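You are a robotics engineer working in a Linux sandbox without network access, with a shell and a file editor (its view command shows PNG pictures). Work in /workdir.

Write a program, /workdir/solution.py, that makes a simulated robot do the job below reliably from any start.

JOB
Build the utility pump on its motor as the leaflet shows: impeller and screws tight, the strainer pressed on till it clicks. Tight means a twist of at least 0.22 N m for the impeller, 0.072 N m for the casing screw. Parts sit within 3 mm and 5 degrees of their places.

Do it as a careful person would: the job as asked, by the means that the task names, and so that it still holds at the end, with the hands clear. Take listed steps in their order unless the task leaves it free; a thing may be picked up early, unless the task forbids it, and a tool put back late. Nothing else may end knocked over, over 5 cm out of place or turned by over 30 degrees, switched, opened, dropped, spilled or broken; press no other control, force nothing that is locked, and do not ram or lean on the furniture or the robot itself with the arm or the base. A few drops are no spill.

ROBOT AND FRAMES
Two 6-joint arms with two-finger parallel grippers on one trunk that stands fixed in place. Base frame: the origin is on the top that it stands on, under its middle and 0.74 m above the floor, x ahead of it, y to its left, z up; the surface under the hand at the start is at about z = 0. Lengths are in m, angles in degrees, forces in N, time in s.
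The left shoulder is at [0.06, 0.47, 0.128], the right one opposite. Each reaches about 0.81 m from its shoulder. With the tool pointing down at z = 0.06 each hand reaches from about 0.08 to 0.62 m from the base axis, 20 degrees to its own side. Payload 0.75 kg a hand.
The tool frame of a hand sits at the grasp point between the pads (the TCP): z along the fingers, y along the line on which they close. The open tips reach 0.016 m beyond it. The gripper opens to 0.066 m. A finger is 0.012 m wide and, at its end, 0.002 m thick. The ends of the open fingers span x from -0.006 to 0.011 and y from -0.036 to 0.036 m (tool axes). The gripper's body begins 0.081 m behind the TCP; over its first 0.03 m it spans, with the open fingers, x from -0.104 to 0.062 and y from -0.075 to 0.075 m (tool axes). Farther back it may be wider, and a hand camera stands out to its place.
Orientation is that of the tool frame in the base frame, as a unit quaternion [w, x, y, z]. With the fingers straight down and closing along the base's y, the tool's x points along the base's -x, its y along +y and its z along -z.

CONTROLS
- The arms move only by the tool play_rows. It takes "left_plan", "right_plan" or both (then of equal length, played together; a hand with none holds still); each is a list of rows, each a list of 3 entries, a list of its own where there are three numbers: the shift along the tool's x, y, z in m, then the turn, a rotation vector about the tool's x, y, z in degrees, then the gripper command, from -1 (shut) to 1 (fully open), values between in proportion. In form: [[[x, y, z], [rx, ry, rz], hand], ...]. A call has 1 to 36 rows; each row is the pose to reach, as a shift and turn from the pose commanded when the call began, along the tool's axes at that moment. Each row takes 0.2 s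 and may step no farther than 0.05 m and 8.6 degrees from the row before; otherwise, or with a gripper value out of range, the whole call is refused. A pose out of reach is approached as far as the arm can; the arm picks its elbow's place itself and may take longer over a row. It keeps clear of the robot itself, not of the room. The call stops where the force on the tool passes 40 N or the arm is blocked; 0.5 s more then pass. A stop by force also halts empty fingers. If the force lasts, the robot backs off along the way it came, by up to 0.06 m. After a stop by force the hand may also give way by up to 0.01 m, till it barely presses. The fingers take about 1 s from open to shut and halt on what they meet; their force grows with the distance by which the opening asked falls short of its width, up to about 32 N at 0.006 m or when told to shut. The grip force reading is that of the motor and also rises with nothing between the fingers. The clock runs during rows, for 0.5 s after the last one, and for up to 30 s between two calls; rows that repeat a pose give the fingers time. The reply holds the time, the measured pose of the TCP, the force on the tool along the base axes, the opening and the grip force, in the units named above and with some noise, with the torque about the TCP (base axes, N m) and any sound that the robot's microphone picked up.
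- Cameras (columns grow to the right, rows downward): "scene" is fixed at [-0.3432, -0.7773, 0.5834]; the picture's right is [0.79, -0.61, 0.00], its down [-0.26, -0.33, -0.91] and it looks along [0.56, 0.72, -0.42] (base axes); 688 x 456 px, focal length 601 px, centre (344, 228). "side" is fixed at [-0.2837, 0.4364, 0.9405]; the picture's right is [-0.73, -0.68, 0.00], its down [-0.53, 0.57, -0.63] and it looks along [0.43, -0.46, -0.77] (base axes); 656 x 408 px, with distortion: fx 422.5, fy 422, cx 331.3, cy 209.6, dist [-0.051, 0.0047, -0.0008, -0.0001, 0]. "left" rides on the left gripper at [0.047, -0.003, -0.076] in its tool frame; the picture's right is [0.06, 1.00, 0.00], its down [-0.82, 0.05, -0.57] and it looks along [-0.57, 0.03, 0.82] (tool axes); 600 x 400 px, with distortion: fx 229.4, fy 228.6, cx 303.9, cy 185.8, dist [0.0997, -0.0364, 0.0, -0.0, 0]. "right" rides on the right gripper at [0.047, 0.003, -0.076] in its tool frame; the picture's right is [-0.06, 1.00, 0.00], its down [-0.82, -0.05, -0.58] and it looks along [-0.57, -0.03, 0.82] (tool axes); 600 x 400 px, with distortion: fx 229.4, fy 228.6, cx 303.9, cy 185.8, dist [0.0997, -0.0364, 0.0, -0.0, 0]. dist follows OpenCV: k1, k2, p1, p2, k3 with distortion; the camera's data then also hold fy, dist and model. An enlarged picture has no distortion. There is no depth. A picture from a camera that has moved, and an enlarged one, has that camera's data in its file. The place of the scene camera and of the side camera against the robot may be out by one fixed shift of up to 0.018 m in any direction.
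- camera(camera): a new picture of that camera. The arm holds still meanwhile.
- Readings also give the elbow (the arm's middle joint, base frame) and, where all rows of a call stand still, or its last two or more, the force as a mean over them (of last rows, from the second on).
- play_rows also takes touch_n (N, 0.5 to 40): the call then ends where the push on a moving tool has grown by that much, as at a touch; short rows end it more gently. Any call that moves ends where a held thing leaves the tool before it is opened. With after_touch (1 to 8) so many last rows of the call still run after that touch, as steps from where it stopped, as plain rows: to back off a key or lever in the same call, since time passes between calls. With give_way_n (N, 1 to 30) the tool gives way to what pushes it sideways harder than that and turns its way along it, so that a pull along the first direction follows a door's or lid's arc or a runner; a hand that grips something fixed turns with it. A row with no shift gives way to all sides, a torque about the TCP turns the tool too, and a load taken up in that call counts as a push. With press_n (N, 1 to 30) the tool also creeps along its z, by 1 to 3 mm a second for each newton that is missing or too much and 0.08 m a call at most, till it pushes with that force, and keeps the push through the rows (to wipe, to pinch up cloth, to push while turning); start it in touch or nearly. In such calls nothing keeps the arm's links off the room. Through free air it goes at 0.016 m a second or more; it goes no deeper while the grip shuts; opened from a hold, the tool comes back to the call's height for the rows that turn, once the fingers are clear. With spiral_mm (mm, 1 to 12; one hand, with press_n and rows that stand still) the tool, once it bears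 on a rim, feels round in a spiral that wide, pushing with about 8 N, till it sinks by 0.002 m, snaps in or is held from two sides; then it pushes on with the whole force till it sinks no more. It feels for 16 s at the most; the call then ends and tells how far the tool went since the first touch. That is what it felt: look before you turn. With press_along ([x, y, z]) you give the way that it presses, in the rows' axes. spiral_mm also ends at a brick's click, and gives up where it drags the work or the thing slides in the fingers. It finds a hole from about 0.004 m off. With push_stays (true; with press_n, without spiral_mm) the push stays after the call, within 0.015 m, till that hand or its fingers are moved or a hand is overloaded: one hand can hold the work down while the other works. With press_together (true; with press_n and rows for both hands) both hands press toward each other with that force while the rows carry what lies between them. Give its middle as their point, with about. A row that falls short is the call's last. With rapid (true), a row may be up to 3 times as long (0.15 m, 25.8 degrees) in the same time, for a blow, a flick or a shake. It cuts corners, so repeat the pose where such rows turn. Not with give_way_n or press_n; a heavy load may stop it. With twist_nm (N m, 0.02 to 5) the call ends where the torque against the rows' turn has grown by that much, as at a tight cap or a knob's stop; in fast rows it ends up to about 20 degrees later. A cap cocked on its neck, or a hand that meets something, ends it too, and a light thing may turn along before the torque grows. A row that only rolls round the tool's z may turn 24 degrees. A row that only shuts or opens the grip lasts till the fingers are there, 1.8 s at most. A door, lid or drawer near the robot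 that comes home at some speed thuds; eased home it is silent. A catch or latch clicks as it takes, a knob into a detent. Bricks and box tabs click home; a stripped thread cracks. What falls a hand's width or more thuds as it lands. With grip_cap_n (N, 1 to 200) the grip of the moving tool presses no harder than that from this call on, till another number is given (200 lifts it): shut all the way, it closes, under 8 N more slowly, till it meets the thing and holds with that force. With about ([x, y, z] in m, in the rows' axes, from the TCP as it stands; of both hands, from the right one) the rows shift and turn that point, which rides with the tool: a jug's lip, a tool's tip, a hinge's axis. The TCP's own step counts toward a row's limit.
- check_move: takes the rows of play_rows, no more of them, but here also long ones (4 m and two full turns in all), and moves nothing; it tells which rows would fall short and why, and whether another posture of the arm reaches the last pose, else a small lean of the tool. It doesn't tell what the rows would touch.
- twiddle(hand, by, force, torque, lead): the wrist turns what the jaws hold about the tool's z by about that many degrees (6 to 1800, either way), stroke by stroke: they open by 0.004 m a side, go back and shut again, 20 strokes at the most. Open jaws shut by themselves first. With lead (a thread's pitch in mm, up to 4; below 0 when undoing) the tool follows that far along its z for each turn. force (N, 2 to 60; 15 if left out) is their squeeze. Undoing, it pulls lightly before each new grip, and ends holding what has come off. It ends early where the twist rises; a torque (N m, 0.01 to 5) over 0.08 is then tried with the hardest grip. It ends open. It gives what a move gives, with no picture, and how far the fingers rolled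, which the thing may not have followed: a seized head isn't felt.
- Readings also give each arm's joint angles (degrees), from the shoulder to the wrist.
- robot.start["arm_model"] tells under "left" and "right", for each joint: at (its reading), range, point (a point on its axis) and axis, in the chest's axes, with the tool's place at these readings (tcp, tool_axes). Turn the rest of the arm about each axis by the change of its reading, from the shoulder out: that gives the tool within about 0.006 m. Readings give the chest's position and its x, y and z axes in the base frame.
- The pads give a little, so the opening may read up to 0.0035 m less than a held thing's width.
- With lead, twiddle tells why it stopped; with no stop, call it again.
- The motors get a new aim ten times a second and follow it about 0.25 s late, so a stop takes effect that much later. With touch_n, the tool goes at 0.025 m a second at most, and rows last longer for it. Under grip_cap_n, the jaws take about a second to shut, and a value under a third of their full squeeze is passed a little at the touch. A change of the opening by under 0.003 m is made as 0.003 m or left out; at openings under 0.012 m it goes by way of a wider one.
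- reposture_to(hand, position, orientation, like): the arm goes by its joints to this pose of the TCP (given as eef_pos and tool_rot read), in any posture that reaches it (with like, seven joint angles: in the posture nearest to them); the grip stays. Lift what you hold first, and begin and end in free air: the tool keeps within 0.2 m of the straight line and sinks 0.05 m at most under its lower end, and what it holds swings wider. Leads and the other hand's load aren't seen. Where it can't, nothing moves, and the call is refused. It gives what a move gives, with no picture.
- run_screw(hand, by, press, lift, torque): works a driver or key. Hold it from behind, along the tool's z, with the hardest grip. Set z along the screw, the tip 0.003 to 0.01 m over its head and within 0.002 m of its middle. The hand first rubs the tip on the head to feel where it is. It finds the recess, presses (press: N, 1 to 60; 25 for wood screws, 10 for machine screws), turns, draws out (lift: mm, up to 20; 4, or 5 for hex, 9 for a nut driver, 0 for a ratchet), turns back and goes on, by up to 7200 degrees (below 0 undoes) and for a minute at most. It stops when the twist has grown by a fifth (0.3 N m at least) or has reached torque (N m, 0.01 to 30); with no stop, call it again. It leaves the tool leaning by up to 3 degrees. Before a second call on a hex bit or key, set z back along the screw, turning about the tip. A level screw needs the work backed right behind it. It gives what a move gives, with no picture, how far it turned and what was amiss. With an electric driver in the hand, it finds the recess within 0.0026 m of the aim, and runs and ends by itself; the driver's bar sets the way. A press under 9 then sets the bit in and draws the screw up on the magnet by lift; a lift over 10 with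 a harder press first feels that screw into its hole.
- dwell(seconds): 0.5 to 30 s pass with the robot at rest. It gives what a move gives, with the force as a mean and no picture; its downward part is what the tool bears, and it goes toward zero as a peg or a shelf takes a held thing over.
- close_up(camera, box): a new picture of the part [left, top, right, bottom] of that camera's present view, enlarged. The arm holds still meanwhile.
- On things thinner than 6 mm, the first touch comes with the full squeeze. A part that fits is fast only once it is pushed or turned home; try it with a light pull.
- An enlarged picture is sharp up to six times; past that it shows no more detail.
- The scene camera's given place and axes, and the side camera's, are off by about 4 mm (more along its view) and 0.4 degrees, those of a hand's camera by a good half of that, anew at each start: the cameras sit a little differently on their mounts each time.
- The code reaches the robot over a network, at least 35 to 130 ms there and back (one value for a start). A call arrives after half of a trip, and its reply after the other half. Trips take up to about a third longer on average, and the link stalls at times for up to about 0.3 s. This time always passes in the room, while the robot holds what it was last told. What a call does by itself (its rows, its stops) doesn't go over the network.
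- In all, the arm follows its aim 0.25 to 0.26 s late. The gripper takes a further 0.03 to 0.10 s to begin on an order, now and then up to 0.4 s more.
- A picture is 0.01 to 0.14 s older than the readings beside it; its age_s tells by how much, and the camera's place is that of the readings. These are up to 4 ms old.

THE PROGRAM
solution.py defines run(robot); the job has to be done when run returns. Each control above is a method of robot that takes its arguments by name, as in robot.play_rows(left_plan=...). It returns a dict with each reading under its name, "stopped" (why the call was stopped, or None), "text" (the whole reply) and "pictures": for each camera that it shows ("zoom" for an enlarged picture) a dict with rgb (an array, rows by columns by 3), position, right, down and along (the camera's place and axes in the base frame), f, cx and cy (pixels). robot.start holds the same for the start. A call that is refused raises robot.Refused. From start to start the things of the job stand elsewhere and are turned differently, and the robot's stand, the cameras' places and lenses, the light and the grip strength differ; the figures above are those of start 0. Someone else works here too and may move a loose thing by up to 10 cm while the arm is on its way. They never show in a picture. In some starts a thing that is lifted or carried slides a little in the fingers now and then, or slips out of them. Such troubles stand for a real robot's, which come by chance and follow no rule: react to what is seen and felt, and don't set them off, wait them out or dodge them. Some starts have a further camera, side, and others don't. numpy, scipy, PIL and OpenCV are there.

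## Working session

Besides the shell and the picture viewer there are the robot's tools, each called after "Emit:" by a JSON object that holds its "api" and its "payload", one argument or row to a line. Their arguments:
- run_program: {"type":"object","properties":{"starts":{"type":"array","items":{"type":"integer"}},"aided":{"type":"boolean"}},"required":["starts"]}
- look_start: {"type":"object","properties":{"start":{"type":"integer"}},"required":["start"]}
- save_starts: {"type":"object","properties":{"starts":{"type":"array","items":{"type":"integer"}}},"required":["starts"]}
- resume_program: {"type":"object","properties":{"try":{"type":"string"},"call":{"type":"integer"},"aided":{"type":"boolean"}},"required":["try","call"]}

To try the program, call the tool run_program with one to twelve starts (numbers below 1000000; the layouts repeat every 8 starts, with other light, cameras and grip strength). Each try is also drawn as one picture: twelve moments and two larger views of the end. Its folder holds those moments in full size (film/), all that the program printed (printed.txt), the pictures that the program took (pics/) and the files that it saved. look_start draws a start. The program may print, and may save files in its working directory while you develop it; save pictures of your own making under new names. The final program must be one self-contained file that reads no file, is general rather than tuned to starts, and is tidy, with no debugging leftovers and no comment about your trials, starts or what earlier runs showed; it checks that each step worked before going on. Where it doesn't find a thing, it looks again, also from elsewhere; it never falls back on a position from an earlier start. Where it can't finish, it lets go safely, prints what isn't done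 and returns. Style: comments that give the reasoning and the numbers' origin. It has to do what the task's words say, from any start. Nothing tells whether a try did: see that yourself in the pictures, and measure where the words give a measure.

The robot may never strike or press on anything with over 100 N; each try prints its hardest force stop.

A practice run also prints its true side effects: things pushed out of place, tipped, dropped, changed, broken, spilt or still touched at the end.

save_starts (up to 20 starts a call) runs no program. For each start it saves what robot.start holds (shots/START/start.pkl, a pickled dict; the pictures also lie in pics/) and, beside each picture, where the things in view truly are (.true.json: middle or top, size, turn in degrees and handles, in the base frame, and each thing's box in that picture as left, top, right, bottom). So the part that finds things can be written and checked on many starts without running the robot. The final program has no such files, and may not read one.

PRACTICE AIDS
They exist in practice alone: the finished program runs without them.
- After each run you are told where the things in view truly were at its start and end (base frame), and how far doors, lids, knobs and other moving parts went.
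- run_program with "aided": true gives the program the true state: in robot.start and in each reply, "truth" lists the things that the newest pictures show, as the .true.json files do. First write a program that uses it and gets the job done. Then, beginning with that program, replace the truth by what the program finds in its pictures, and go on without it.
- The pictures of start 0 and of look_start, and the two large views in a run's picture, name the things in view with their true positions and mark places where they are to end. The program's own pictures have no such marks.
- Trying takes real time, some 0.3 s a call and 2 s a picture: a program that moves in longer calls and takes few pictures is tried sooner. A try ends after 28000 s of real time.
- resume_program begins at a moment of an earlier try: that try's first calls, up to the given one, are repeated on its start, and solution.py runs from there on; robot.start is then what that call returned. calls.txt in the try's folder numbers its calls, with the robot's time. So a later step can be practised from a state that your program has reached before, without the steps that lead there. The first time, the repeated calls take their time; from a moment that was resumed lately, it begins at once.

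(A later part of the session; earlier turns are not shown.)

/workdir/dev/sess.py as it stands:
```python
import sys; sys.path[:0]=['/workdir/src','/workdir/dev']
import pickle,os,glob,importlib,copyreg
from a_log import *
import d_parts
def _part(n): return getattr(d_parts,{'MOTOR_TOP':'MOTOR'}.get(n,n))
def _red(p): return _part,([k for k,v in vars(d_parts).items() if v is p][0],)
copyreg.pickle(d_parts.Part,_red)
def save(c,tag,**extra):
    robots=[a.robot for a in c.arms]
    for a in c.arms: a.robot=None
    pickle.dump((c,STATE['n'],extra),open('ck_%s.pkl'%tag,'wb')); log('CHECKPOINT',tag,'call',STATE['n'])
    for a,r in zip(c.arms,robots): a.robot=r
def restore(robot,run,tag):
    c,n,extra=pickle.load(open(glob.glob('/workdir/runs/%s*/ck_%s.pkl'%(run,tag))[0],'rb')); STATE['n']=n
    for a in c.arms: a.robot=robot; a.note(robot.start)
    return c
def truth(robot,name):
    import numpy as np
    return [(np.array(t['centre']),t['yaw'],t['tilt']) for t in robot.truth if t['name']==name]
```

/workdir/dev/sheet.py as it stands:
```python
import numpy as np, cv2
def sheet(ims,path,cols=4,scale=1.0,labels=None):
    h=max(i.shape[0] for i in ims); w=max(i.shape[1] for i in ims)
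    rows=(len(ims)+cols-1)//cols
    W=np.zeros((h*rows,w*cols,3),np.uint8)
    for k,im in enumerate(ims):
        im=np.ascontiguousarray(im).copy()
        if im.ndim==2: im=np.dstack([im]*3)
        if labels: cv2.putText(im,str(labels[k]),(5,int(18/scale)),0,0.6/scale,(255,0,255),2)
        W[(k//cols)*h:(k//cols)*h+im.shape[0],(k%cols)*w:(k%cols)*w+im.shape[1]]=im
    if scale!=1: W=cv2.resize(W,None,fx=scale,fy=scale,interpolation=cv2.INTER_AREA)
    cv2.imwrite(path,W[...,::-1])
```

```bash
cd /workdir; cat src/g_job.py; cat dev/drive.py; cat dev/st.sh
```

```text
from f_hands import *  # BUILD-DROP


# ---------------------------------------------------------------------------------------
# The job, in the leaflet's order
# ---------------------------------------------------------------------------------------

# Where each part's foot belongs, above the motor's flange: measured on the built pump.
FOOT = {SEAT: 0.0, SEAL: 10 * MM, IMPELLER: 22 * MM, GASKET: 0.0, CASING: 3.6 * MM, STRAINER: 45 * MM}
EAR_HEIGHT = 39.2 * MM  # the tops of the casing's ears
SEATED = 40.1 * MM  # a screw head's underside, once it bears on its ear
SCREW_PITCH = 0.8 * MM
# Twist beyond the wrist's own friction. That is known to 0.03 N m only, so these are half as
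# much again as the job asks.
IMPELLER_TWIST, SCREW_TWIST = 0.36, 0.12


class Job(Hands):
    def __init__(self, robot):
        super().__init__(robot)
        self.brought = set()  # parts that have been over the motor, and may be lying on it
        self.screws = {}  # by ear: the pose of the screw in it
        self.ears = {}  # by ear: the pose of its top
        self.run_down, self.tight = set(), set()

    # ----- steps that several parts share

    def home(self, part):
        return self.motor @ shift(z=FOOT[part])

    def handiest(self):
        return self.nearest_first(self.motor)[0]

    def on_motor(self, arm, part):
        """How high a part is above its place on the motor, at its highest point, and the
        bearing of that point. None if it doesn't show there."""
        if apart(arm.tool, self.motor) > 0.02 or part.radius > 0.04:
            self.look_at(arm, self.home(part)[:3, 3], 0.2)
        self.read_motor(arm)
        home = self.home(part)
        picture = arm.snap(carry(home, UP * part.middle), part.size + 10 * MM)
        guesses = [home @ shift(z=more * MM) @ turn_z(turn) for more in (0, 3, 6, 10, 14) for turn in part.turns]
        # The shaft or the spigot centres the part, which makes its height the more certain.
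        seen = locate(picture, part.shape, guesses, 1.5 * MM, leeway(0.7, 3, 3, 4))
        high = (seen.place - home)[2, 3] + part.radius * np.sin(np.radians(tilt(seen.place)))
        log("on motor", part.name, "%.2f" % seen.score, gap(home, seen.place)[:3] / MM, np.degrees(gap(home, seen.place)[3:]), "high %.1f" % (high / MM))  # BUILD-DROP
        if seen.score < FAIR or apart(seen.place, home) > 3 * MM:
            return None
        return high, bearing(-seen.place[:3, 2])

    def bring(self, part, heights, turn=0.0):
        """Takes a part and lines it up over its place. Returns the arm and that place."""
        arm = self.take(part, shift(z=heights[1]) @ self.home(part))
        self.brought.add(part)

        def look(target):
            self.read_load(arm)
            if part is not CASING:  # which hides all of the motor
                self.read_motor(arm)
            return pose(target[:3, :3], self.home(part)[:3, 3])

        foot = self.home(part)[:3, 3]
        target = self.home(part) if part is CASING else facing(arm.load.held, foot, arm.outward(foot) + turn)
        return arm, self.line_up(arm, target, heights, look)

    def mount(self, part, put, tolerance, push):
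        """Has a part put on the motor, unless an earlier try has left it there, and then
        pushed or turned on until a picture shows it home."""
        arm = self.handiest()
        if part not in self.brought or self.on_motor(arm, part) is None:
            arm = put()
        for _ in range(4):
            seen = self.on_motor(arm, part)
            if seen is None:
                raise Trouble(f"the {part.name} doesn't show on the motor")
            if seen[0] < tolerance:
                self.built.append((part, shift(z=FOOT[part])))
                return
            arm = self.handiest()
            push(arm, seen[1])
        raise Trouble(f"the {part.name} stays {seen[0] / MM:.0f} mm high")

    def press_on(self, part, heights, force, least=10):
        arm, target = self.bring(part, heights)
        self.press(arm, target @ inverse(arm.load.held), arm.load.held[:3, 3], force, least)
        self.let_go(arm)
        return arm

    def twist_up(self, arm, twist, step, steps):
        """Turns on step by step until the wrist's twist reaches a figure, and tells if it did."""
        for _ in range(steps):
            if not arm.roll_to(arm.rolled + step):
                break
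            readings = [arm.twist]
            while len(readings) < 3 and np.mean(readings) > twist - 0.03:  # a reading's noise is 0.02
                arm.hold_still()
                readings.append(arm.twist)
            log("  twist", np.array(readings), "roll %.1f" % arm.rolled)  # BUILD-DROP
            if np.mean(readings) >= twist:
                return True
        return False

    # ----- the steps

    def get_ready(self):
        for arm in self.arms:
            self.read_fingers(arm)
        if MOTOR not in self.places:
            self.find_motor(self.arms[0])
        for arm in self.arms:
            self.calibrate(arm)
        self.search([CASING, GASKET, HOLDER, IMPELLER, STRAINER, DRIVER, SEAT, SEAL])

    def fit_ring(self, part):
        """The seat slides down the shaft freely; the seal is tight on it and takes 20 N."""
        clear = MOTOR.height - FOOT[part]
        top = self.home(part)[:3, 3] + UP * part.height
        self.mount(part, lambda: self.press_on(part, (clear + 22 * MM, clear + 4 * MM), 30), 2.2 * MM,
                   lambda arm, _: self.push_with_tips(arm, top, arm.outward(top), 12 * MM, 30))

    def start_impeller(self):
        """The impeller only perches on the shaft's end, so it gets a first turn in the hand."""
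        clear = MOTOR.height - FOOT[IMPELLER]
        arm, _ = self.bring(IMPELLER, (clear + 25 * MM, clear + 4 * MM), 135)
        if np.linalg.norm(arm.load.held[:2, 3]) > 2.5 * MM or tilt(arm.load.held) > 4:
            raise Trouble("the impeller has slid off the wrist's axis")
        arm.sink(8 * MM)  # 4 mm to the shaft, and 4 N onto it
        arm.roll_to(135, 12, twist_nm=0.1)
        self.let_go(arm)
        return arm

    def turn_impeller(self, arm, _):
        """Strokes of 270 degrees, with a grip light enough to slip, then tightening with a hard one."""
        tips = FOOT[IMPELLER] - 2 * MM  # the pads then cover the disc's rim all the way down
        start = hand_pose(self.motor[:3, 3] + UP * (tips + TIPS), arm.outward(self.motor[:3, 3]) + 135)
        self.travel(arm, [shift(z=30 * MM) @ start], OPENING)
        arm.land(shift(z=20 * MM) @ start, within=0.8 * MM)
        if arm.sink_to(start[2, 3]) > 3 * MM:
            raise Trouble("the fingers came down on the impeller")
        free, tight = [], False
        for _ in range(12):  # 5.9 mm of thread at a pitch of 1.25 take 7 strokes
            arm.centre(start[:3, 3], (0, 0, 0), (1.5 * MM, 1.5 * MM, 2 * MM))
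            arm.shut(15)
            if abs(arm.opening - 2 * IMPELLER.radius) > 4 * MM:
                break
            if arm.roll_to(135, 12, twist_nm=0.1):
                free.append(arm.twist)
            else:
                arm.shut()
                tight = self.twist_up(arm, np.median(free or [0.16]) + IMPELLER_TWIST, 2.5, 14)
            log("stroke", "%.0f" % arm.rolled, np.array(free), (arm.tool - start)[:3, 3] / MM, arm.force)  # BUILD-DROP
            if tight:
                break
            arm.roll_to(-135, opening=OPENING)
        arm.open_to(OPENING)
        arm.rise(HOVER)
        if not tight:
            raise Trouble("the impeller doesn't get tight")
        self.tight.add(IMPELLER)

    def fit_impeller(self):
        self.mount(IMPELLER, self.start_impeller, 2.5 * MM, self.turn_impeller)
        if IMPELLER not in self.tight:
            self.built.pop()
            self.turn_impeller(self.handiest(), None)
            self.built.append((IMPELLER, shift(z=FOOT[IMPELLER])))

    def lay_gasket(self):
        """The finger inside the ring has to stay above the spigot, so the ring is let go
        6 mm up, where it sticks, and is then pushed down at three points."""
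        arm, target = self.bring(GASKET, (50 * MM, 22 * MM))
        arm.sink_to(target[2, 3] + 10.5 * MM, (0, 0, TIPS))
        self.let_go(arm, 8 * MM)
        arm = self.handiest()
        for turn in (90, -30, -150):
            self.push_gasket(arm, arm.outward(target[:3, 3]) + turn)
        return arm

    def push_gasket(self, arm, where):
        point = self.motor[:3, 3] + polar(47 * MM, where, GASKET.height)
        outward = arm.outward(point)
        self.push_with_tips(arm, point, outward + wrap(where - 90 - outward, 180), 0.0, 20)

    def fit_gasket(self):
        self.mount(GASKET, self.lay_gasket, 3 * MM, self.push_gasket)

    def fit_casing(self):
        top = self.home(CASING)[:3, 3] + UP * CASING.height
        self.mount(CASING, lambda: self.press_on(CASING, (52 * MM, 33 * MM, 13 * MM), 25, 15), 2.5 * MM,
                   lambda arm, _: self.push_with_tips(arm, top, arm.outward(top), 30 * MM, 25))

    def see_screw(self, arm, ear, spread, picture=None, rises=(0,)):
        """Measures the place of the screw in an ear anew, and tells whether it shows."""
        screw = self.screws[ear]
        picture = picture or arm.snap(carry(screw, UP * SHANK), 0.032)
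        screens = [(EAR_TOP, self.ears[ear])] + ([(arm.load.part.shape, arm.tool @ arm.load.held)] if arm.load else [])
        seen = locate(picture, SCREW.shape, [shift(z=rise * MM) @ screw for rise in rises], 3 * MM, spread, screens)
        log("screw", ear, "%.2f" % seen.score, (seen.place - self.ears[ear])[:2, 3] / MM, "head %.2f" % ((seen.place[2, 3] + SHANK - MOTOR.rests) / MM))  # BUILD-DROP
        if seen.score > FAIR:
            self.screws[ear] = upright(seen.place)
        return seen.score > FAIR

    def insert_screw(self, ear):
        """Let go half way in, a screw drops down its ear to the thread in the flange."""
        top = self.motor @ shift(*EARS[ear] * MM, EAR_HEIGHT)
        arm = self.take(SCREW, shift(z=20 * MM) @ top)
        self.ears[ear] = self.lower_into(arm, EAR_TOP, top, np.zeros(3), 18 * MM, arm.outward(top[:3, 3]))
        self.let_go(arm)
        self.screws[ear] = shift(z=-EAR_HEIGHT) @ self.ears[ear]
        if not self.see_screw(arm, ear, leeway(0.7, 2, 0.3)):
            raise Trouble("a screw doesn't show in its ear")

    def run_screw_down(self, ear):
        """The fingers are quicker than the driver and can't slip off, but are too weak to
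        tighten. They stop short of the seat, as one seated screw would cock the casing."""
        arm, pads = self.handiest(), np.array([3 * MM, 0, TIPS])

        def tips():
            head = carry(self.screws[ear], UP * (SHANK - 1 * MM))
            return np.r_[head[:2], max(head[2], MOTOR.rests + EAR_HEIGHT + 1.8 * MM)]

        def hand(height):
            return grip_pose(tips() + UP * height, arm.outward(tips()) + 100, 0, pads)

        self.travel(arm, [hand(30 * MM)], 20 * MM)
        arm.land(hand(14 * MM), pads, 1.5 * MM)
        if not self.see_screw(arm, ear, leeway(1.5, 0.3, 0.3)):
            raise Trouble("a screw doesn't show in its ear")
        arm.land(hand(10 * MM), pads, 0.8 * MM)
        arm.sink_to(tips()[2], pads)
        for _ in range(13):
            if self.screws[ear][2, 3] + SHANK < MOTOR.rests + SEATED + 1.1 * MM:
                break
            arm.centre(tips(), pads, (1.6 * MM, 1.6 * MM, 1 * MM))
            arm.shut()
            if arm.opening < 6 * MM:
                arm.open_to(20 * MM)
                raise Trouble("the fingers missed a screw's head")
            free = arm.roll_to(100, twist_nm=0.1)
            arm.roll_to(-100, opening=13.5 * MM)
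            arm.hold_still()
            self.screws[ear] = shift(z=-SCREW_PITCH * 200 / 360) @ self.screws[ear]
            self.see_screw(arm, ear, leeway(0.1, 1, 0.1))
            if not free:
                break
        arm.open_to(20 * MM)
        arm.rise(30 * MM)

    def tighten_screw(self, arm, ear):
        """Strokes of 275 degrees, of which up to 90 go by before the bit drops into the cross.
        For the far ears the driver has to lean, which the cross allows under a firm push."""
        def recess():
            return carry(self.screws[ear], UP * SCREW.height)

        def hand(height, lean, tip=None):
            result = hand_pose((0, 0, 0), arm.outward(recess()), lean) @ turn_z(-140)
            result[:3, 3] = recess() + UP * height - result[:3, :3] @ (arm.load.held[:3, 3] if tip is None else tip)
            return result

        lean = next((lean for lean in range(30) if arm.room(hand(16 * MM, lean)) > 4), 30)
        self.travel(arm, [hand(16 * MM, lean)])
        log("tighten", ear, "lean", lean)  # BUILD-DROP
        for _ in range(12):
            arm.roll_to(-155)
            arm.roll_to(-140, 5)
            free = [arm.twist]
            for _ in range(2):
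                arm.hold_still()
                free.append(arm.twist)
            picture = arm.snap(carry(arm.tool @ arm.load.held, UP * (DRIVER.middle - 4 * MM)), DRIVER.size + 4 * MM)
            self.read_load(arm, picture)
            tip = arm.load.held[:3, 3]
            if tip[2] < 75 * MM or tilt(arm.load.held) > 7:
                raise Trouble("the screwdriver has shifted in the fingers")
            self.see_screw(arm, ear, leeway(1.5, 0.3, 0.3), picture)
            arm.land(hand(3 * MM, lean), tip, 0.7 * MM)
            arm.sink(carry(arm.tool, tip)[2] - recess()[2] + 4.5 * MM, 2.6 * MM)
            arm.glide(arm.aim + arm.strain(arm.joints, 11 * arm.tool[:3, 2], tip), 2)
            miss, tight = carry(arm.tool, tip) - recess(), False
            log("pressed", miss / MM, arm.force, "free", np.array(free))  # BUILD-DROP
            if np.linalg.norm(miss[:2]) < 2.5 * MM and -9 * MM < miss[2] < -2.5 * MM:
                # With the wrist's axis on the screw, the driver swings into line by itself.
                arm.play([arm.aim + arm.joints_for(hand(0, lean, UP * tip[2])) - arm.joints_for(hand(0, lean))])
                pressing = arm.aim * (1 - ROLL)
                if arm.roll_to(135, 9, twist_nm=0.08):
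                    lower = max(self.screws[ear][2, 3] - 0.6 * SCREW_PITCH, MOTOR.rests + SEATED - SHANK)
                    self.screws[ear][2, 3] = lower
                else:
                    arm.glide(pressing + arm.aim * ROLL, 2)  # the stop has taken the push off
                    tight = self.twist_up(arm, np.mean(free) + SCREW_TWIST, 2, 15)
                log("rolled %.0f" % arm.rolled, (carry(arm.tool, tip) - recess()) / MM, arm.force, "%.2f" % arm.twist, tight)  # BUILD-DROP
            arm.rise(recess()[2] + 13 * MM - carry(arm.tool, tip)[2], 6 * MM)
            if arm.adrift:
                arm.anchor()
            if tight:
                return
        raise Trouble("a screw doesn't get tight")

    def tighten_screws(self):
        """Once round to seat them, and once more, since each later one eases those before."""
        arm = self.take(DRIVER)
        for turn in range(2 * len(EARS) - 1):
            if turn not in self.tight:
                self.tighten_screw(arm, turn % len(EARS))
                self.tight.add(turn)
        self.put_back(arm)

    def press_strainer(self):
        arm = self.take(STRAINER, shift(z=15 * MM) @ self.home(STRAINER))
        self.brought.add(STRAINER)
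        casing = self.home(CASING)

        def look(target):
            nonlocal casing
            self.read_load(arm)
            seen = locate(arm.snap(carry(casing, UP * 0.036), 0.13), CASING.shape, [casing], 5 * MM,
                          leeway(2, 1, 0.5, 1), [(STRAINER.shape, arm.tool @ arm.load.held)])
            casing = seen.place if seen.score > FAIR else casing
            return pose(target[:3, :3], carry(casing, UP * (FOOT[STRAINER] - FOOT[CASING])))

        foot = self.home(STRAINER)[:3, 3]
        target = self.line_up(arm, facing(arm.load.held, foot, arm.outward(foot)), (30 * MM, 13 * MM), look)
        self.press(arm, shift(z=-5 * MM) @ target @ inverse(arm.load.held), arm.load.held[:3, 3], 30, 25)
        if arm.clicked:
            self.tight.add(STRAINER)
        self.let_go(arm)
        return arm

    def push_strainer(self, arm, _):
        top = self.home(STRAINER)[:3, 3] + UP * (STRAINER.height - 5 * MM)
        self.push_with_tips(arm, top, arm.outward(top), 20 * MM, 30)
        if arm.clicked:
            self.tight.add(STRAINER)

    def fit_strainer(self):
        self.mount(STRAINER, self.press_strainer, 2.5 * MM, self.push_strainer)

    # ----- the whole

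    def back_off(self):
        """Frees the hands after trouble. A load goes back to its place, to be taken anew."""
        for arm in self.arms:
            if arm.tool[2, 3] < 0.25:
                arm.rise(HOVER, 6 * MM)
            if self.carrying(arm):
                self.put_back(arm)

    def steps(self):
        ears = range(len(EARS))
        return ([("find the motor and the parts", self.get_ready),
                 ("fit the seal seat", lambda: self.fit_ring(SEAT)),
                 ("fit the shaft seal", lambda: self.fit_ring(SEAL)),
                 ("screw the impeller on", self.fit_impeller),
                 ("fit the gasket", self.fit_gasket),
                 ("fit the casing", self.fit_casing)]
                + [(f"put screw {ear + 1} in", lambda ear=ear: self.insert_screw(ear)) for ear in ears]
                + [(f"run screw {ear + 1} down", lambda ear=ear: self.run_screw_down(ear)) for ear in ears]
                + [("tighten the screws and put the screwdriver back", self.tighten_screws),
                   ("press the strainer on", self.fit_strainer)])

    def attempt(self, name, step):
        for _ in range(4):
            try:
                self.back_off() if _ else None
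                step()
                return True
            except Trouble as trouble:
                print(f"Trying to {name}: {trouble}.")
                log("TROUBLE", name, trouble)  # BUILD-DROP
        return False
"""dev driver: runs the job's steps with logging and checkpoints"""
import sys; sys.path[:0]=['/workdir/src','/workdir/dev']
import traceback, time
from g_job import *
from sess import *
def tell(robot,names):
    if not robot.truth: return
    for t in robot.truth:
        if any(n in t['name'] for n in names): log('   TRUTH',t['name'],np.array(t['centre'])*1000,t['yaw'],t['tilt'],t['foot_top_z'])
KEY={1:['seat'],2:['shaft seal'],3:['impeller'],4:['casing gasket'],5:['volute'],8:['casing screw'],11:['casing screw'],12:['casing screw','screwdriver','volute'],13:['strainer']}
def steps(c,first=0,last=99):
    for i,(name,step) in enumerate(c.steps()):
        if not first<=i<=last: continue
        log('=== STEP',i,name,'cpu %.0f'%time.process_time())
        try: ok=c.attempt(name,step)
        except Exception:
            log(traceback.format_exc()); print('CRASH in step',i,traceback.format_exc()[-300:]); return False
        tell(STATE['robot'],KEY.get(i,[]))
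        if not ok: print('FAILED step',i); return False
        save(c,'s%d'%i)
    log('=== END cpu %.0f'%time.process_time())
    return True
#!/bin/bash
# summary of a run: dev/st.sh 046
for d in /workdir/runs/$1_*; do echo "## $(basename $d) $(grep -c . $d/log.txt) $(grep -e '=== ' $d/log.txt | tail -1 | cut -c1-70)"; grep -h -e TROUBLE -e STOPPED -e Error $d/log.txt | cut -c1-${2:-170} | head -${3:-8}; done
```

```bash
cd /workdir; cat src/b_vision.py; cat dev/ss.py; cat dev/sess.py
```

```text
from a_geom import *  # BUILD-DROP
from a_log import log, remarks, keep_picture, keep_move, show  # BUILD-DROP


# ---------------------------------------------------------------------------------------
# Seeing: the outline of a part of known shape is laid over the edges in a picture.
# Edges, unlike colours, stay where they are when the light changes.
# ---------------------------------------------------------------------------------------

class Shape:
    """What a part looks like, in mm in its own frame (z up its axis).

    tubes   (x, y, inner radius, outer radius, bottom, top): solids that hide edges
    boxes   (x0, x1, y0, y1, z0, z1): likewise
    circles (x, y, z, radius) and lines (from, to): edges that show
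    sides   (x, y, radius, bottom, top): round walls, whose outline moves with the eye
    """

    def __init__(self, tubes=(), boxes=(), circles=(), lines=(), sides=()):
        self.tubes = np.reshape(tubes, (-1, 6)) * MM
        self.boxes = np.reshape(boxes, (-1, 3, 2)) * MM
        self.circles = np.reshape(circles, (-1, 4)) * MM
        self.lines = np.reshape(lines, (-1, 2, 3)) * MM
        self.sides = np.reshape(sides, (-1, 5)) * MM

    def __add__(self, other):
        both = Shape()
        for name, rows in vars(self).items():
            setattr(both, name, np.concatenate([rows, getattr(other, name)]))
        return both

    def hides(self, points, eye):
        """Which points are hidden from the eye. Solids shrink by 0.15 mm, or each would
        hide its own edges."""
        slack = 0.15 * MM
        ray = eye - points
        ray[np.abs(ray) < 1e-9] = 1e-9
        hidden = np.zeros(len(points), bool)
        flat = np.sum(ray[:, :2] ** 2, 1)
        for x, y, inner, outer, bottom, top in self.tubes:
            ends = (np.array([[bottom + slack], [top - slack]]) - points[:, 2]) / ray[:, 2]
            first, last = np.maximum(ends.min(0), 0), np.minimum(ends.max(0), 1)
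            start = points[:, :2] - (x, y)
            nearest = np.clip(-np.sum(start * ray[:, :2], 1) / flat, first, last)
            out = [np.hypot(*(start + t[:, None] * ray[:, :2]).T) for t in (first, last, nearest)]
            hidden |= ((first < last) & (out[2] < outer - slack)
                       & (np.maximum(out[0], out[1]) > inner + slack))
        for box in self.boxes:
            ends = ((box + (slack, -slack))[None] - points[:, :, None]) / ray[:, :, None]
            hidden |= np.maximum(ends.min(2).max(1), 0) < np.minimum(ends.max(2).min(1), 1)
        return hidden

    def edges(self, eye, spacing):
        """Points on the edges that the eye sees, with their directions."""
        points, ways = [], []
        for x, y, z, radius in self.circles:
            angle = np.linspace(0, 2 * np.pi, max(12, int(2 * np.pi * radius / spacing)), False)
            cos, sin = np.cos(angle), np.sin(angle)
            points.append(np.c_[x + radius * cos, y + radius * sin, z + 0 * cos])
            ways.append(np.c_[-sin, cos, 0 * cos])
        lines = list(self.lines)
        for x, y, radius, bottom, top in self.sides:
            toward = eye[:2] - (x, y)
            half = np.degrees(np.arccos(min(1, radius / max(np.linalg.norm(toward), 1e-9))))
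            for side in (-half, half):
                foot = polar(radius, bearing(toward) + side) + (x, y, 0)
                lines.append((foot + bottom * UP, foot + top * UP))
        for start, end in lines:
            count = max(1, int(np.linalg.norm(end - start) / spacing))
            points.append(start + np.outer((np.arange(count) + 0.5) / count, end - start))
            ways.append(np.tile(unit(end - start), (count, 1)))
        points, ways = np.concatenate(points), np.concatenate(ways)
        seen = ~self.hides(points, eye)
        return points[seen], ways[seen]


class Picture:
    """An undistorted picture. `frame` is the camera's pose (x right, y down, z ahead)."""

    def __init__(self, data):
        self.rgb = np.asarray(data["rgb"])
        self.f, self.centre = data["f"], np.array([data["cx"], data["cy"]]) - 0.5
        axes = np.column_stack([data["right"], data["down"], data["along"]])
        self.frame = pose(Rotation.from_matrix(axes).as_matrix(), data["position"])
        self.size = np.array(self.rgb.shape[1::-1])
        self.masked = np.zeros(self.rgb.shape[:2], np.uint8)
        # On a log scale an edge between two blacks counts like one between two whites.
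        self.tone = np.log(self.rgb.astype(np.float32) + 20)
        self._slopes = {}

    def pixel(self, points):
        """Where points given in the camera's frame show."""
        return self.centre + self.f * points[..., :2] / np.maximum(points[..., 2:], 1e-6)

    def ray(self, pixels):
        flat = (np.asarray(pixels, float) - self.centre) / self.f
        return np.concatenate([flat, np.ones_like(flat[..., :1])], -1)

    def shows(self, pixels, border=3):
        inside = np.all((pixels > border) & (pixels < self.size - 1 - border), -1)
        column, row = np.clip(np.rint(pixels), 0, self.size - 1).astype(int).T
        return inside & (self.masked[row, column] == 0)

    def slopes(self, blur):
        """The tone's gradients along columns and rows, and the level that grain gives them."""
        if blur not in self._slopes:
            soft = cv2.GaussianBlur(self.tone, (0, 0), blur)
            along = [cv2.Scharr(soft, -1, *way, scale=1 / 32) for way in ((1, 0), (0, 1))]
            power = np.mean(along[0][::3, ::3] ** 2 + along[1][::3, ::3] ** 2, -1)
            grain = np.sqrt(np.median(np.append(power[self.masked[::3, ::3] == 0], 0)))
            self._slopes[blur] = (*along, float(grain) + 0.001 / blur)
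        return self._slopes[blur]

    def edge_field(self, blur):
        """Per pixel, an edge's direction as a doubled angle, of length 1 where it is clear."""
        dx, dy, grain = self.slopes(blur)
        xx, yy, xy = np.mean(dx * dx, -1), np.mean(dy * dy, -1), np.mean(dx * dy, -1)
        field = np.dstack([xx - yy, 2 * xy]) / (xx + yy + (3 * grain) ** 2)[..., None]
        field[self.masked > 0] = 0
        return field

    def overhead(self, scale, low, high):
        """The bench between two corners as the same eye would see it looking straight down."""
        eye = self.frame[:3, 3]
        low, high = np.maximum(low, eye[:2] - 1.2 * eye[2]), np.minimum(high, eye[:2] + 1.2 * eye[2])
        columns, rows = ((np.array(high) - low) / scale).astype(int)
        axes = np.diag([1.0, -1.0, -1.0])
        f, cx, cy = eye[2] / scale, (eye[0] - low[0]) / scale, (high[1] - eye[1]) / scale
        own = np.array([[self.f, 0, self.centre[0]], [0, self.f, self.centre[1]], [0, 0, 1]])
        back = own @ self.frame[:3, :3].T @ axes @ np.array([[1, 0, 0.5 - cx], [0, 1, 0.5 - cy], [0, 0, f]])
        flags = cv2.INTER_LINEAR | cv2.WARP_INVERSE_MAP
        rgb = cv2.warpPerspective(self.rgb, back, (columns, rows), flags=flags, borderMode=cv2.BORDER_REPLICATE)
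        result = Picture(dict(rgb=rgb, f=f, cx=cx, cy=cy, position=eye, right=axes[0], down=axes[1], along=axes[2]))
        result.masked = cv2.warpPerspective(self.masked, back, (columns, rows), flags=flags, borderValue=1)
        result.masked[np.tensordot(back[2, :2], np.indices((rows, columns))[::-1], 1) + back[2, 2] <= 0] = 1
        return result

    def colour(self, place, points):
        """The median log colour at some points of a place, or None if few of them show."""
        pixels = self.pixel(carry(inverse(self.frame) @ place, points))
        columns, rows = np.rint(pixels[self.shows(pixels)]).astype(int).T
        return np.median(self.tone[rows, columns], 0) if len(rows) > len(points) / 4 else None

    def outline(self, shape, place, screens=(), anywhere=False):
        """Points 3 pixels apart on the edges of a shape at `place` (in the camera's frame),
        but for those behind screens, which are (shape, place) pairs."""
        distance = max(np.linalg.norm(place[:3, 3]), 0.08)
        points, ways = shape.edges(inverse(place)[:3, 3], 3 * distance / self.f)
        here = carry(place, points)
        pixels = self.pixel(here)
        along = self.pixel(here + 1e-5 * ways @ place[:3, :3].T) - pixels
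        keep = (here[:, 2] > 0.02) & (anywhere | self.shows(pixels)) & (np.linalg.norm(along, axis=1) > 1e-9)
        for screen, at in screens:
            keep &= ~screen.hides(carry(inverse(at), here), inverse(at)[:3, 3])
        normals = unit(along[keep])[:, ::-1] * (1, -1)
        return points[keep], pixels[keep], normals

    def across(self, pixels, normals, reach, blur):
        """For each outline point, how far along its normal the likeliest edge lies, and
        how clear that is (0 to 1)."""
        dx, dy, grain = self.slopes(blur)
        steps = np.arange(-np.ceil(reach) - 1, np.ceil(reach) + 1.1, 0.5, dtype=np.float32)
        grid = (pixels[:, None] + steps[:, None] * normals[:, None]).astype(np.float32)
        gx, gy = (cv2.remap(d, grid[..., 0], grid[..., 1], cv2.INTER_CUBIC) for d in (dx, dy))
        nx, ny = normals[:, 0, None, None], normals[:, 1, None, None]
        power = np.mean((gx * nx + gy * ny) ** 2, -1)
        skew = np.mean((gx * ny - gy * nx) ** 2, -1)
        clear = (power / (power + 6 * skew + (3 * grain) ** 2))[:, 1:-1]
        before, at, after = (np.sqrt(power[:, i:len(steps) - 2 + i]) for i in range(3))
        merit = ((at >= before) & (at > after)) * clear * at ** 0.3
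        best = np.argmax(merit * np.exp(-(steps[1:-1] / reach) ** 2), 1)
        pick = np.arange(len(pixels)), best
        bend = np.maximum(2 * at[pick] - before[pick] - after[pick], 1e-9)
        offsets = steps[1:-1][best] + np.clip(0.25 * (after[pick] - before[pick]) / bend, -0.5, 0.5)
        return offsets, clear[pick] * (merit[pick] > 0)


class Fit:
    """A shape's place, the share of its outline that lies on edges, and how many points."""

    def __init__(self, place, score, count, weight=None):
        self.place, self.score, self.count, self.weight = place, score, count, weight

    def merit(self):
        """A fit doesn't get better by hiding part of its outline."""
        return self.score * np.sqrt(self.count)


def fit(picture, shape, place, spread, screens=()):
    """Draws a shape's outline onto the nearest edges by Gauss-Newton steps.

    spread: how far the shape may be from the given place, along and about its own axes
    (m, degrees); it holds what the picture leaves open, such as a ring's turn.
    """
    expected = place
    stiffness = np.diag(1 / np.r_[spread[:3], np.radians(spread[3:])] ** 2)
    score, count, weight = 0.0, 0, stiffness
    for reach in (10, 7, 5, 3, 2, 1.5, 1.5):  # in pixels
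        points, pixels, normals = picture.outline(shape, place, screens)
        count = len(points)
        if count < 8:
            return Fit(place, 0.0, count, stiffness)
        offsets, clear = picture.across(pixels, normals, reach, 1.0 if reach < 5 else 1.6)
        targets = np.sum(pixels * normals, 1) + offsets
        for _ in range(3):
            here = carry(place, points)
            misses = targets - np.sum(picture.pixel(here) * normals, 1)
            push = np.c_[normals, -np.sum(normals * here[:, :2], 1) / here[:, 2]]
            push = push * (picture.f / here[:, 2:]) @ place[:3, :3]
            rows = np.c_[push, np.cross(points, push)]
            # Neighbouring points err together, so each counts as good to 1.5 px only.
            trust = clear * np.maximum(0, 1 - (misses / reach) ** 2) ** 2 / max(1.5, reach / 2) ** 2
            weight = rows.T @ (rows * trust[:, None]) + stiffness
            pull = rows.T @ (trust * misses) + stiffness @ gap(place, expected)
            place = nudge(place, np.linalg.solve(weight, pull))
        score = float(np.mean(clear * np.exp(-(misses / 1.0) ** 2)))
    return Fit(place, score, count, weight)


def slide_search(picture, shape, guesses, reach, screens=(), keep=4, blur=1.6):
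    """Slides the outline of each guessed place over the picture by up to `reach` (m). Gives
    the best matches as (share of the outline on edges, the guess, the ray to its origin)."""
    depth = np.linalg.norm(guesses[0][:3, 3])
    span = int(min(reach * picture.f / depth, picture.size.max()) / 2) + 1
    field = cv2.GaussianBlur(picture.edge_field(blur), (0, 0), 1.2)[::2, ::2]
    height, width = field.shape[:2]
    found = []
    for place in guesses:
        _, pixels, normals = picture.outline(shape, place, screens, anywhere=reach > 1)
        if len(pixels) < 8:
            continue
        cells = np.rint(pixels / 2).astype(int)
        low, size = cells.min(0), np.ptp(cells, axis=0) + 1
        stencil = np.zeros((*size[::-1], 2), np.float32)
        np.add.at(stencil, tuple((cells - low).T[::-1]),
                  np.c_[normals[:, 0] ** 2 - normals[:, 1] ** 2, 2 * normals.prod(1)])
        padded = np.pad(field, ((size[1], size[1]), (size[0], size[0]), (0, 0)))
        first = np.maximum(low - span, -size) if reach < 1 else -size
        last = np.minimum(low + span, (width, height)) if reach < 1 else np.array([width, height])
        window = padded[first[1] + size[1]:last[1] + 2 * size[1], first[0] + size[0]:last[0] + 2 * size[0]]
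        match = cv2.matchTemplate(window, stencil, cv2.TM_CCORR) / (len(pixels) + 10)
        for _ in range(2 if len(guesses) > 1 else keep):
            _, value, _, at = cv2.minMaxLoc(match)
            found.append((value, place, picture.ray(picture.pixel(place[:3, 3]) + 2 * (at + first - low))))
            cv2.circle(match, at, 3 if reach < 1 else int(size.min() / 3) + 2, -1.0, -1)
    found.sort(key=lambda entry: -entry[0])
    return found[:keep]


def leeway(sideways, up, tilt, turn=0.1):
    """A spread for fit(), from mm and degrees."""
    return sideways * MM, sideways * MM, up * MM, tilt, tilt, turn


def locate(picture, shape, guesses, reach, spread, screens=(), level=True):
    """The best fit of a shape within `reach` of some guessed places, all in the base frame.

    With `level`, a match that lies to one side stays at the height of its guess. With a
    reach of 0, the first guess is only refined.
    """
    eye = inverse(picture.frame)
    starts, screens = [eye @ guess for guess in guesses], [(screen, eye @ at) for screen, at in screens]
    best = fit(picture, shape, starts[0], spread, screens)
    for _, place, ray in slide_search(picture, shape, starts, reach, screens, 4, 2.0) if reach else ():
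        axis = place[:3, 2] if level else unit(place[:3, 3])
        moved = pose(place[:3, :3], ray * (place[:3, 3] @ axis) / (ray @ axis))
        best = max(best, fit(picture, shape, moved, spread, screens), key=Fit.merit)
    show(picture, [(shape, best.place, screens)], "%.2f %d" % (best.score, best.count))  # BUILD-DROP
    best.place = picture.frame @ best.place
    log("    locate %.2f %d" % (best.score, best.count), gap(guesses[0], best.place)[:3] / MM, np.degrees(gap(guesses[0], best.place)[3:]))  # BUILD-DROP
    return best


def nearer_and_farther(picture, place, share):
    """A place at several distances along the camera's line of sight, 2 % apart."""
    sight = place[:3, 3] - picture.frame[:3, 3]
    return [shift(*sight * more) @ place for more in sorted(np.arange(-share, share + 0.01, 0.02), key=abs)]


def best_turn(picture, shape, place):
    """Turns a shape about its axis to where most of its outline lies on edges."""
    field = cv2.GaussianBlur(picture.edge_field(1.2), (0, 0), 1.5)
    sums = []
    for turn in range(0, 360, 2):
        _, pixels, normals = picture.outline(shape, inverse(picture.frame) @ place @ turn_z(turn))
        columns, rows = np.rint(pixels).astype(int).T
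        doubled = np.c_[normals[:, 0] ** 2 - normals[:, 1] ** 2, 2 * normals.prod(1)]
        sums.append(np.sum(field[rows, columns] * doubled) / (len(pixels) + 20))
    return place @ turn_z(2 * np.argmax(sums))
import sys,glob,cv2; sys.path[:0]=['/workdir/dev']
from sheet import sheet
# ss.py run first last [cols] [scale]
run=glob.glob('/workdir/runs/%s*'%sys.argv[1])[0]; a,b=int(sys.argv[2]),int(sys.argv[3])
fs=[f for f in sorted(glob.glob(run+'/seen/*.jpg')) if a<=int(f.split('/')[-1][:4])<=b]
cols=int(sys.argv[4]) if len(sys.argv)>4 else 3; sc=float(sys.argv[5]) if len(sys.argv)>5 else 1
print(len(fs)); sheet([cv2.imread(f)[...,::-1] for f in fs[:24]],'/workdir/v/a.png',cols,sc)
import sys; sys.path[:0]=['/workdir/src','/workdir/dev']
import pickle,os,glob,importlib,copyreg
from a_log import *
import d_parts
def _part(n): return getattr(d_parts,{'MOTOR_TOP':'MOTOR'}.get(n,n))
def _red(p): return _part,([k for k,v in vars(d_parts).items() if v is p][0],)
copyreg.pickle(d_parts.Part,_red)
def save(c,tag,**extra):
    robots=[a.robot for a in c.arms]
    for a in c.arms: a.robot=None
    pickle.dump((c,STATE['n'],extra),open('ck_%s.pkl'%tag,'wb')); log('CHECKPOINT',tag,'call',STATE['n'])
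    for a,r in zip(c.arms,robots): a.robot=r
def restore(robot,run,tag):
    c,n,extra=pickle.load(open(glob.glob('/workdir/runs/%s*/ck_%s.pkl'%(run,tag))[0],'rb')); STATE['n']=n
    for a in c.arms: a.robot=robot; a.note(robot.start)
    return c
def truth(robot,name):
    import numpy as np
    return [(np.array(t['centre']),t['yaw'],t['tilt']) for t in robot.truth if t['name']==name]
```

```bash
cd /workdir; dev/st.sh 046 200 6; grep -h check_move runs/046_start31/log.txt | cut -c1-420 | tail -8; echo; grep -h -v -e '  land' runs/046_start26/log.txt | cut -c1-260 | sed -n 1,60p
```

```text
## 046_start24 272 [217 224s] === STEP 3 screw the impeller on cpu 27
[217 224s] TROUBLE screw the impeller on neither arm can get at the impeller
[222 229s] TROUBLE screw the impeller on neither arm can get at the impeller
[312 307s] TROUBLE screw the impeller on neither arm can get at the impeller
[403 387s] TROUBLE screw the impeller on the impeller is nowhere to be seen
## 046_start25 237 [173 161s] === STEP 3 screw the impeller on cpu 24
[203 194s] TROUBLE screw the impeller on the left arm finds no clear way
[213 197s] TROUBLE screw the impeller on the left arm finds no clear way
[223 202s] TROUBLE screw the impeller on the left arm finds no clear way
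[233 206s] TROUBLE screw the impeller on the left arm finds no clear way
## 046_start26 400 [405 414s] === STEP 3 screw the impeller on cpu 67
[65 63s] TROUBLE find the motor and the parts the right hand's camera can't make out the motor
[122 123s] TROUBLE find the motor and the parts the right hand's camera can't make out the motor
[179 183s] TROUBLE find the motor and the parts the right hand's camera can't make out the motor
[434 449s] TROUBLE screw the impeller on the left arm finds no clear way
[444 453s] TROUBLE screw the impeller on the left arm finds no clear way
[454 457s] TROUBLE screw the impeller on the left arm finds no clear way
## 046_start27 313 [217 218s] === STEP 3 screw the impeller on cpu 27
[243 234s] TROUBLE screw the impeller on the left arm finds no clear way
[284 266s] TROUBLE screw the impeller on the left arm finds no clear way
[324 298s] TROUBLE screw the impeller on the left arm finds no clear way
[366 333s] TROUBLE screw the impeller on the left arm finds no clear way
## 046_start28 253 [205 201s] === STEP 3 screw the impeller on cpu 30
[238 242s] TROUBLE screw the impeller on the left arm finds no clear way
[248 246s] TROUBLE screw the impeller on the left arm finds no clear way
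[258 251s] TROUBLE screw the impeller on the left arm finds no clear way
[267 251s] TROUBLE screw the impeller on the left arm finds no clear way
## 046_start29 327 [122 119s] === STEP 2 fit the shaft seal cpu 20
[122 119s] TROUBLE fit the shaft seal neither arm can get at the shaft seal
[127 124s] TROUBLE fit the shaft seal neither arm can get at the shaft seal
[251 206s] TROUBLE fit the shaft seal neither arm can get at the shaft seal
[373 289s] TROUBLE fit the shaft seal the shaft seal is nowhere to be seen
## 046_start30 279 [207 191s] === STEP 3 screw the impeller on cpu 26
[125 100s] TROUBLE fit the seal seat the seal seat doesn't show in the fingers as it should
[240 231s] TROUBLE screw the impeller on the left arm finds no clear way
[250 234s] TROUBLE screw the impeller on the left arm finds no clear way
[260 239s] TROUBLE screw the impeller on the left arm finds no clear way
[269 239s] TROUBLE screw the impeller on the left arm finds no clear way
## 046_start31 247 [179 174s] === STEP 3 screw the impeller on cpu 24
[208 207s] TROUBLE screw the impeller on the left arm finds no clear way
[218 211s] TROUBLE screw the impeller on the left arm finds no clear way
[228 216s] TROUBLE screw the impeller on the left arm finds no clear way
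[237 216s] TROUBLE screw the impeller on the left arm finds no clear way
[226 216s] check_move ['left hand would fall short: row 15, 16, 17, 18, 19, 20, 21, 22, 23, 24, 25, 26, 27 (row 15: joint 6 at its end (1 is at the shoulder); short by 0.002 m and 138.0 degrees; another posture of the arm reaches the last pose)']
[227 216s] check_move ['left hand would fall short: row 15, 16, 17, 18, 19, 20, 21, 22, 23, 24, 25, 26 (row 15: joint 6 at its end (1 is at the shoulder); short by 0.001 m and 133.0 degrees; another posture of the arm reaches the last pose)']
[228 216s] check_move ['left hand would fall short: row 14, 15, 16, 17, 18, 19, 20, 21, 22, 23, 24, 25, 26 (row 14: joint 6 at its end (1 is at the shoulder); short by 0.002 m and 143.0 degrees; another posture of the arm reaches the last pose)']
[233 216s] check_move ['left hand would fall short: row 13, 14, 15, 16, 17, 18, 19, 20 (row 13: joint 6 at its end (1 is at the shoulder); short by 0.003 m and 138.0 degrees; another posture of the arm reaches the last pose)']
[234 216s] check_move ['left hand would fall short: row 14, 15, 16, 17, 18, 19, 20, 21, 22, 23 (row 14: joint 6 at its end (1 is at the shoulder); short by 0.002 m and 138.0 degrees; another posture of the arm reaches the last pose)']
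[235 216s] check_move ['left hand would fall short: row 15, 16, 17, 18, 19, 20, 21, 22, 23, 24, 25, 26, 27 (row 15: joint 6 at its end (1 is at the shoulder); short by 0.002 m and 138.0 degrees; another posture of the arm reaches the last pose)']
[236 216s] check_move ['left hand would fall short: row 15, 16, 17, 18, 19, 20, 21, 22, 23, 24, 25, 26 (row 15: joint 6 at its end (1 is at the shoulder); short by 0.001 m and 133.0 degrees; another posture of the arm reaches the last pose)']
[237 216s] check_move ['left hand would fall short: row 14, 15, 16, 17, 18, 19, 20, 21, 22, 23, 24, 25, 26 (row 14: joint 6 at its end (1 is at the shoulder); short by 0.003 m and 143.0 degrees; another posture of the arm reaches the last pose)']

[0 0s] === STEP 0 find the motor and the parts cpu 0
[1 0s]     locate 0.87 279 [-2.49  2.26  1.47] [-0.   -0.03  0.16]
[1 0s] calibration 0 surprise 1.9 [-2.49  2.26  1.47] [-0.   -0.03  0.16]
[2 0s]     locate 0.94 281 [-1.59 -0.88  0.11] [-0.23 -0.21 -0.2 ]
[2 0s] calibration 18 surprise 0.7 [-1.59 -0.88  0.11] [-0.23 -0.21 -0.2 ]
[12 8s]     locate 0.77 917 [-1.61  0.26  1.43] [-1.23  2.47  0.  ]
[12 8s]     locate 0.76 1053 [ 0.01 -0.04 -0.11] [-0.09  0.05 -0.41]
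[12 8s]     locate 0.76 1053 [-0.    0.    1.32] [-1.33  2.5   0.03]
[12 8s] calibration 0 surprise 1.5 [0.   0.01 0.89] [-1.34  2.5   0.02]
[15 11s]     locate 0.77 1292 [0.15 0.21 0.25] [-0.11  0.09  0.12]
[15 11s] calibration 0 surprise 0.7 [0.15 0.2  0.24] [-0.11  0.09  0.12]
[18 14s]     locate 0.77 1310 [ 0.68 -0.22 -0.08] [-0.27  0.24 -0.02]
[18 14s] calibration 0 surprise 1.2 [ 0.68 -0.23 -0.08] [-0.27  0.24 -0.02]
[21 17s]     locate 0.65 1361 [-0.11 -0.25 -0.42] [-0.12 -0.15  0.05]
[21 17s] calibration 0 surprise 0.3 [-0.11 -0.25 -0.41] [-0.12 -0.15  0.05]
[24 20s]     locate 0.61 1410 [ 0.15  0.33 -0.26] [-0.03 -0.22  0.1 ]
[24 20s] calibration 0 surprise 0.7 [ 0.15  0.33 -0.26] [-0.03 -0.22  0.1 ]
[27 22s]     locate 0.59 1334 [-0.14  0.24 -0.15] [ 0.06 -0.09  0.01]
[27 22s] calibration 0 surprise 0.3 [-0.14  0.24 -0.15] [ 0.06 -0.09  0.01]
[30 25s]     locate 0.72 1305 [ 0.05 -0.17  0.38] [ 0.23 -0.17  0.21]
[30 25s] calibration 0 surprise 2.1 [ 0.05 -0.17  0.38] [ 0.23 -0.17  0.21]
[33 29s]     locate 0.70 1243 [ 0.    0.   -0.05] [-0.12 -0.01  0.15]
[33 29s] calibration 0 surprise 0.6 [ 0.    0.   -0.05] [-0.12 -0.01  0.15]
[33 29s] left errors [-0.63 -0.34 -0.25  0.02  0.08 -0.07  0.32  0.09  0.03 -2.97  0.95  0.65 -1.82 -1.14 -2.57 -0.01 -0.18 -0.11] motor [125.99  82.89 100.     0.62]
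[38 36s]     locate 0.53 1215 [ -5.02 -12.32  -1.91] [-1.52  1.74 -4.78]
[38 36s] calibration 18 surprise 1.8 [ -4.88 -12.26  -2.06] [-1.49  1.79 -4.78]
[41 40s]     locate 0.44 1371 [ 0.39  0.16 -2.84] [-2.05  0.25  4.11]
[41 40s] calibration 18 surprise 126.6 [ 0.5   1.21 -2.42] [-2.08  0.19  4.21]
[44 43s]     locate 0.43 1333 [ 1.83 -0.62 -1.51] [-0.56 -0.46  4.23]
[44 43s] calibration 18 surprise 158.8 [ 2.05 -0.22 -1.32] [-0.52 -0.48  4.2 ]
[47 46s]     locate 0.49 1442 [1.91 0.55 1.54] [ 0.13 -1.3   3.37]
[47 46s] calibration 18 surprise 112.4 [2.01 0.47 1.47] [ 0.08 -1.3   3.37]
[50 48s]     locate 0.52 1375 [3.   0.5  1.89] [ 1.31 -0.39  4.16]
[50 48s] calibration 18 surprise 162.7 [3.   0.75 2.  ] [ 1.35 -0.4   4.19]
[53 51s]     locate 0.54 1387 [ 1.94 -1.13  2.91] [1.83 0.18 4.56]
[53 51s] calibration 18 surprise 142.6 [1.93 0.47 3.51] [1.85 0.25 4.49]
[56 54s]     locate 0.58 1239 [ 2.73 -0.2  -1.  ] [0.55 0.53 4.52]
[56 54s] calibration 18 surprise 186.0 [ 2.7  -0.11 -1.16] [0.45 0.55 4.53]
[59 57s]     locate 0.57 1345 [ 0.52 -0.24  0.56] [0.89 0.22 4.53]
[59 57s] calibration 18 surprise 180.0 [ 0.48 -0.01  0.63] [0.89 0.23 4.53]
[62 60s]     locate 0.51 1310 [-0.51  0.3  -0.96] [-0.55  0.61  4.67]
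[62 60s] calibration 18 surprise 170.3 [-0.43  0.53 -0.94] [-0.6   0.59  4.72]
[65 63s]     locate 0.55 1368 [-2.36  0.88  0.69] [ 0.14 -0.12  4.46]
[65 63s] calibration 18 surprise 155.0 [-2.35  1.06  0.44] [ 0.1  -0.12  4.48]
[65 63s] right errors [ 0.17  0.35 -0.25 -0.02 -0.02  0.05  0.18  0.16 -0.18 -0.71 -1.71 -4.34  0.75 -1.18 -1.02  0.04  0.01 -0.02] motor [123.39  82.12 100.     0.2 ]
[65 63s] TROUBLE find the motor and the parts the right hand's camera can't make out the motor
[66 63s]     locate 0.94 286 [-0.22  0.02  0.04] [ 0.2  -0.03  0.18]
[66 63s] calibration 0 surprise 0.4 [-0.22  0.02  0.04] [ 0.2  -0.03  0.18]
[67 63s]     locate 0.88 284 [-0.02 -0.04 -0.04] [-0.19 -0.14 -0.21]
[67 63s] calibration 18 surprise 0.1 [-0.02 -0.04 -0.04] [-0.19 -0.14 -0.21]
[72 71s]     locate 0.76 1314 [ 0.04  0.01 -0.07] [ 0.03 -0.08 -0.02]
[72 71s] calibration 0 surprise 0.1 [ 0.04  0.01 -0.07] [ 0.03 -0.08 -0.02]
[75 75s]     locate 0.76 1305 [ 0.28  0.18 -0.21] [ 0.01  0.19 -0.12]
[75 75s] calibration 0 surprise 1.3 [ 0.28  0.18 -0.21] [ 0.01  0.19 -0.12]
[78 78s]     locate 0.65 1363 [ 0.11 -0.13  0.14] [-0.11  0.1  -0.12]
[78 78s] calibration 0 surprise 0.6 [ 0.11 -0.13  0.14] [-0.11  0.1  -0.12]
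[81 80s]     locate 0.62 1416 [-0.29 -0.14  0.3 ] [-0.14 -0.12 -0.  ]
[81 80s] calibration 0 surprise 0.7 [-0.29 -0.14  0.3 ] [-0.14 -0.12 -0.  ]
[84 83s]     locate 0.59 1332 [-0.07  0.03 -0.07] [ 0.01 -0.07 -0.02]
[84 83s] calibration 0 surprise 0.1 [-0.07  0.03 -0.07] [ 0.01 -0.07 -0.02]
```

```bash
cd /workdir; python3 dev/ss.py 046_start26 38 47 2 1
```

```text
4
```

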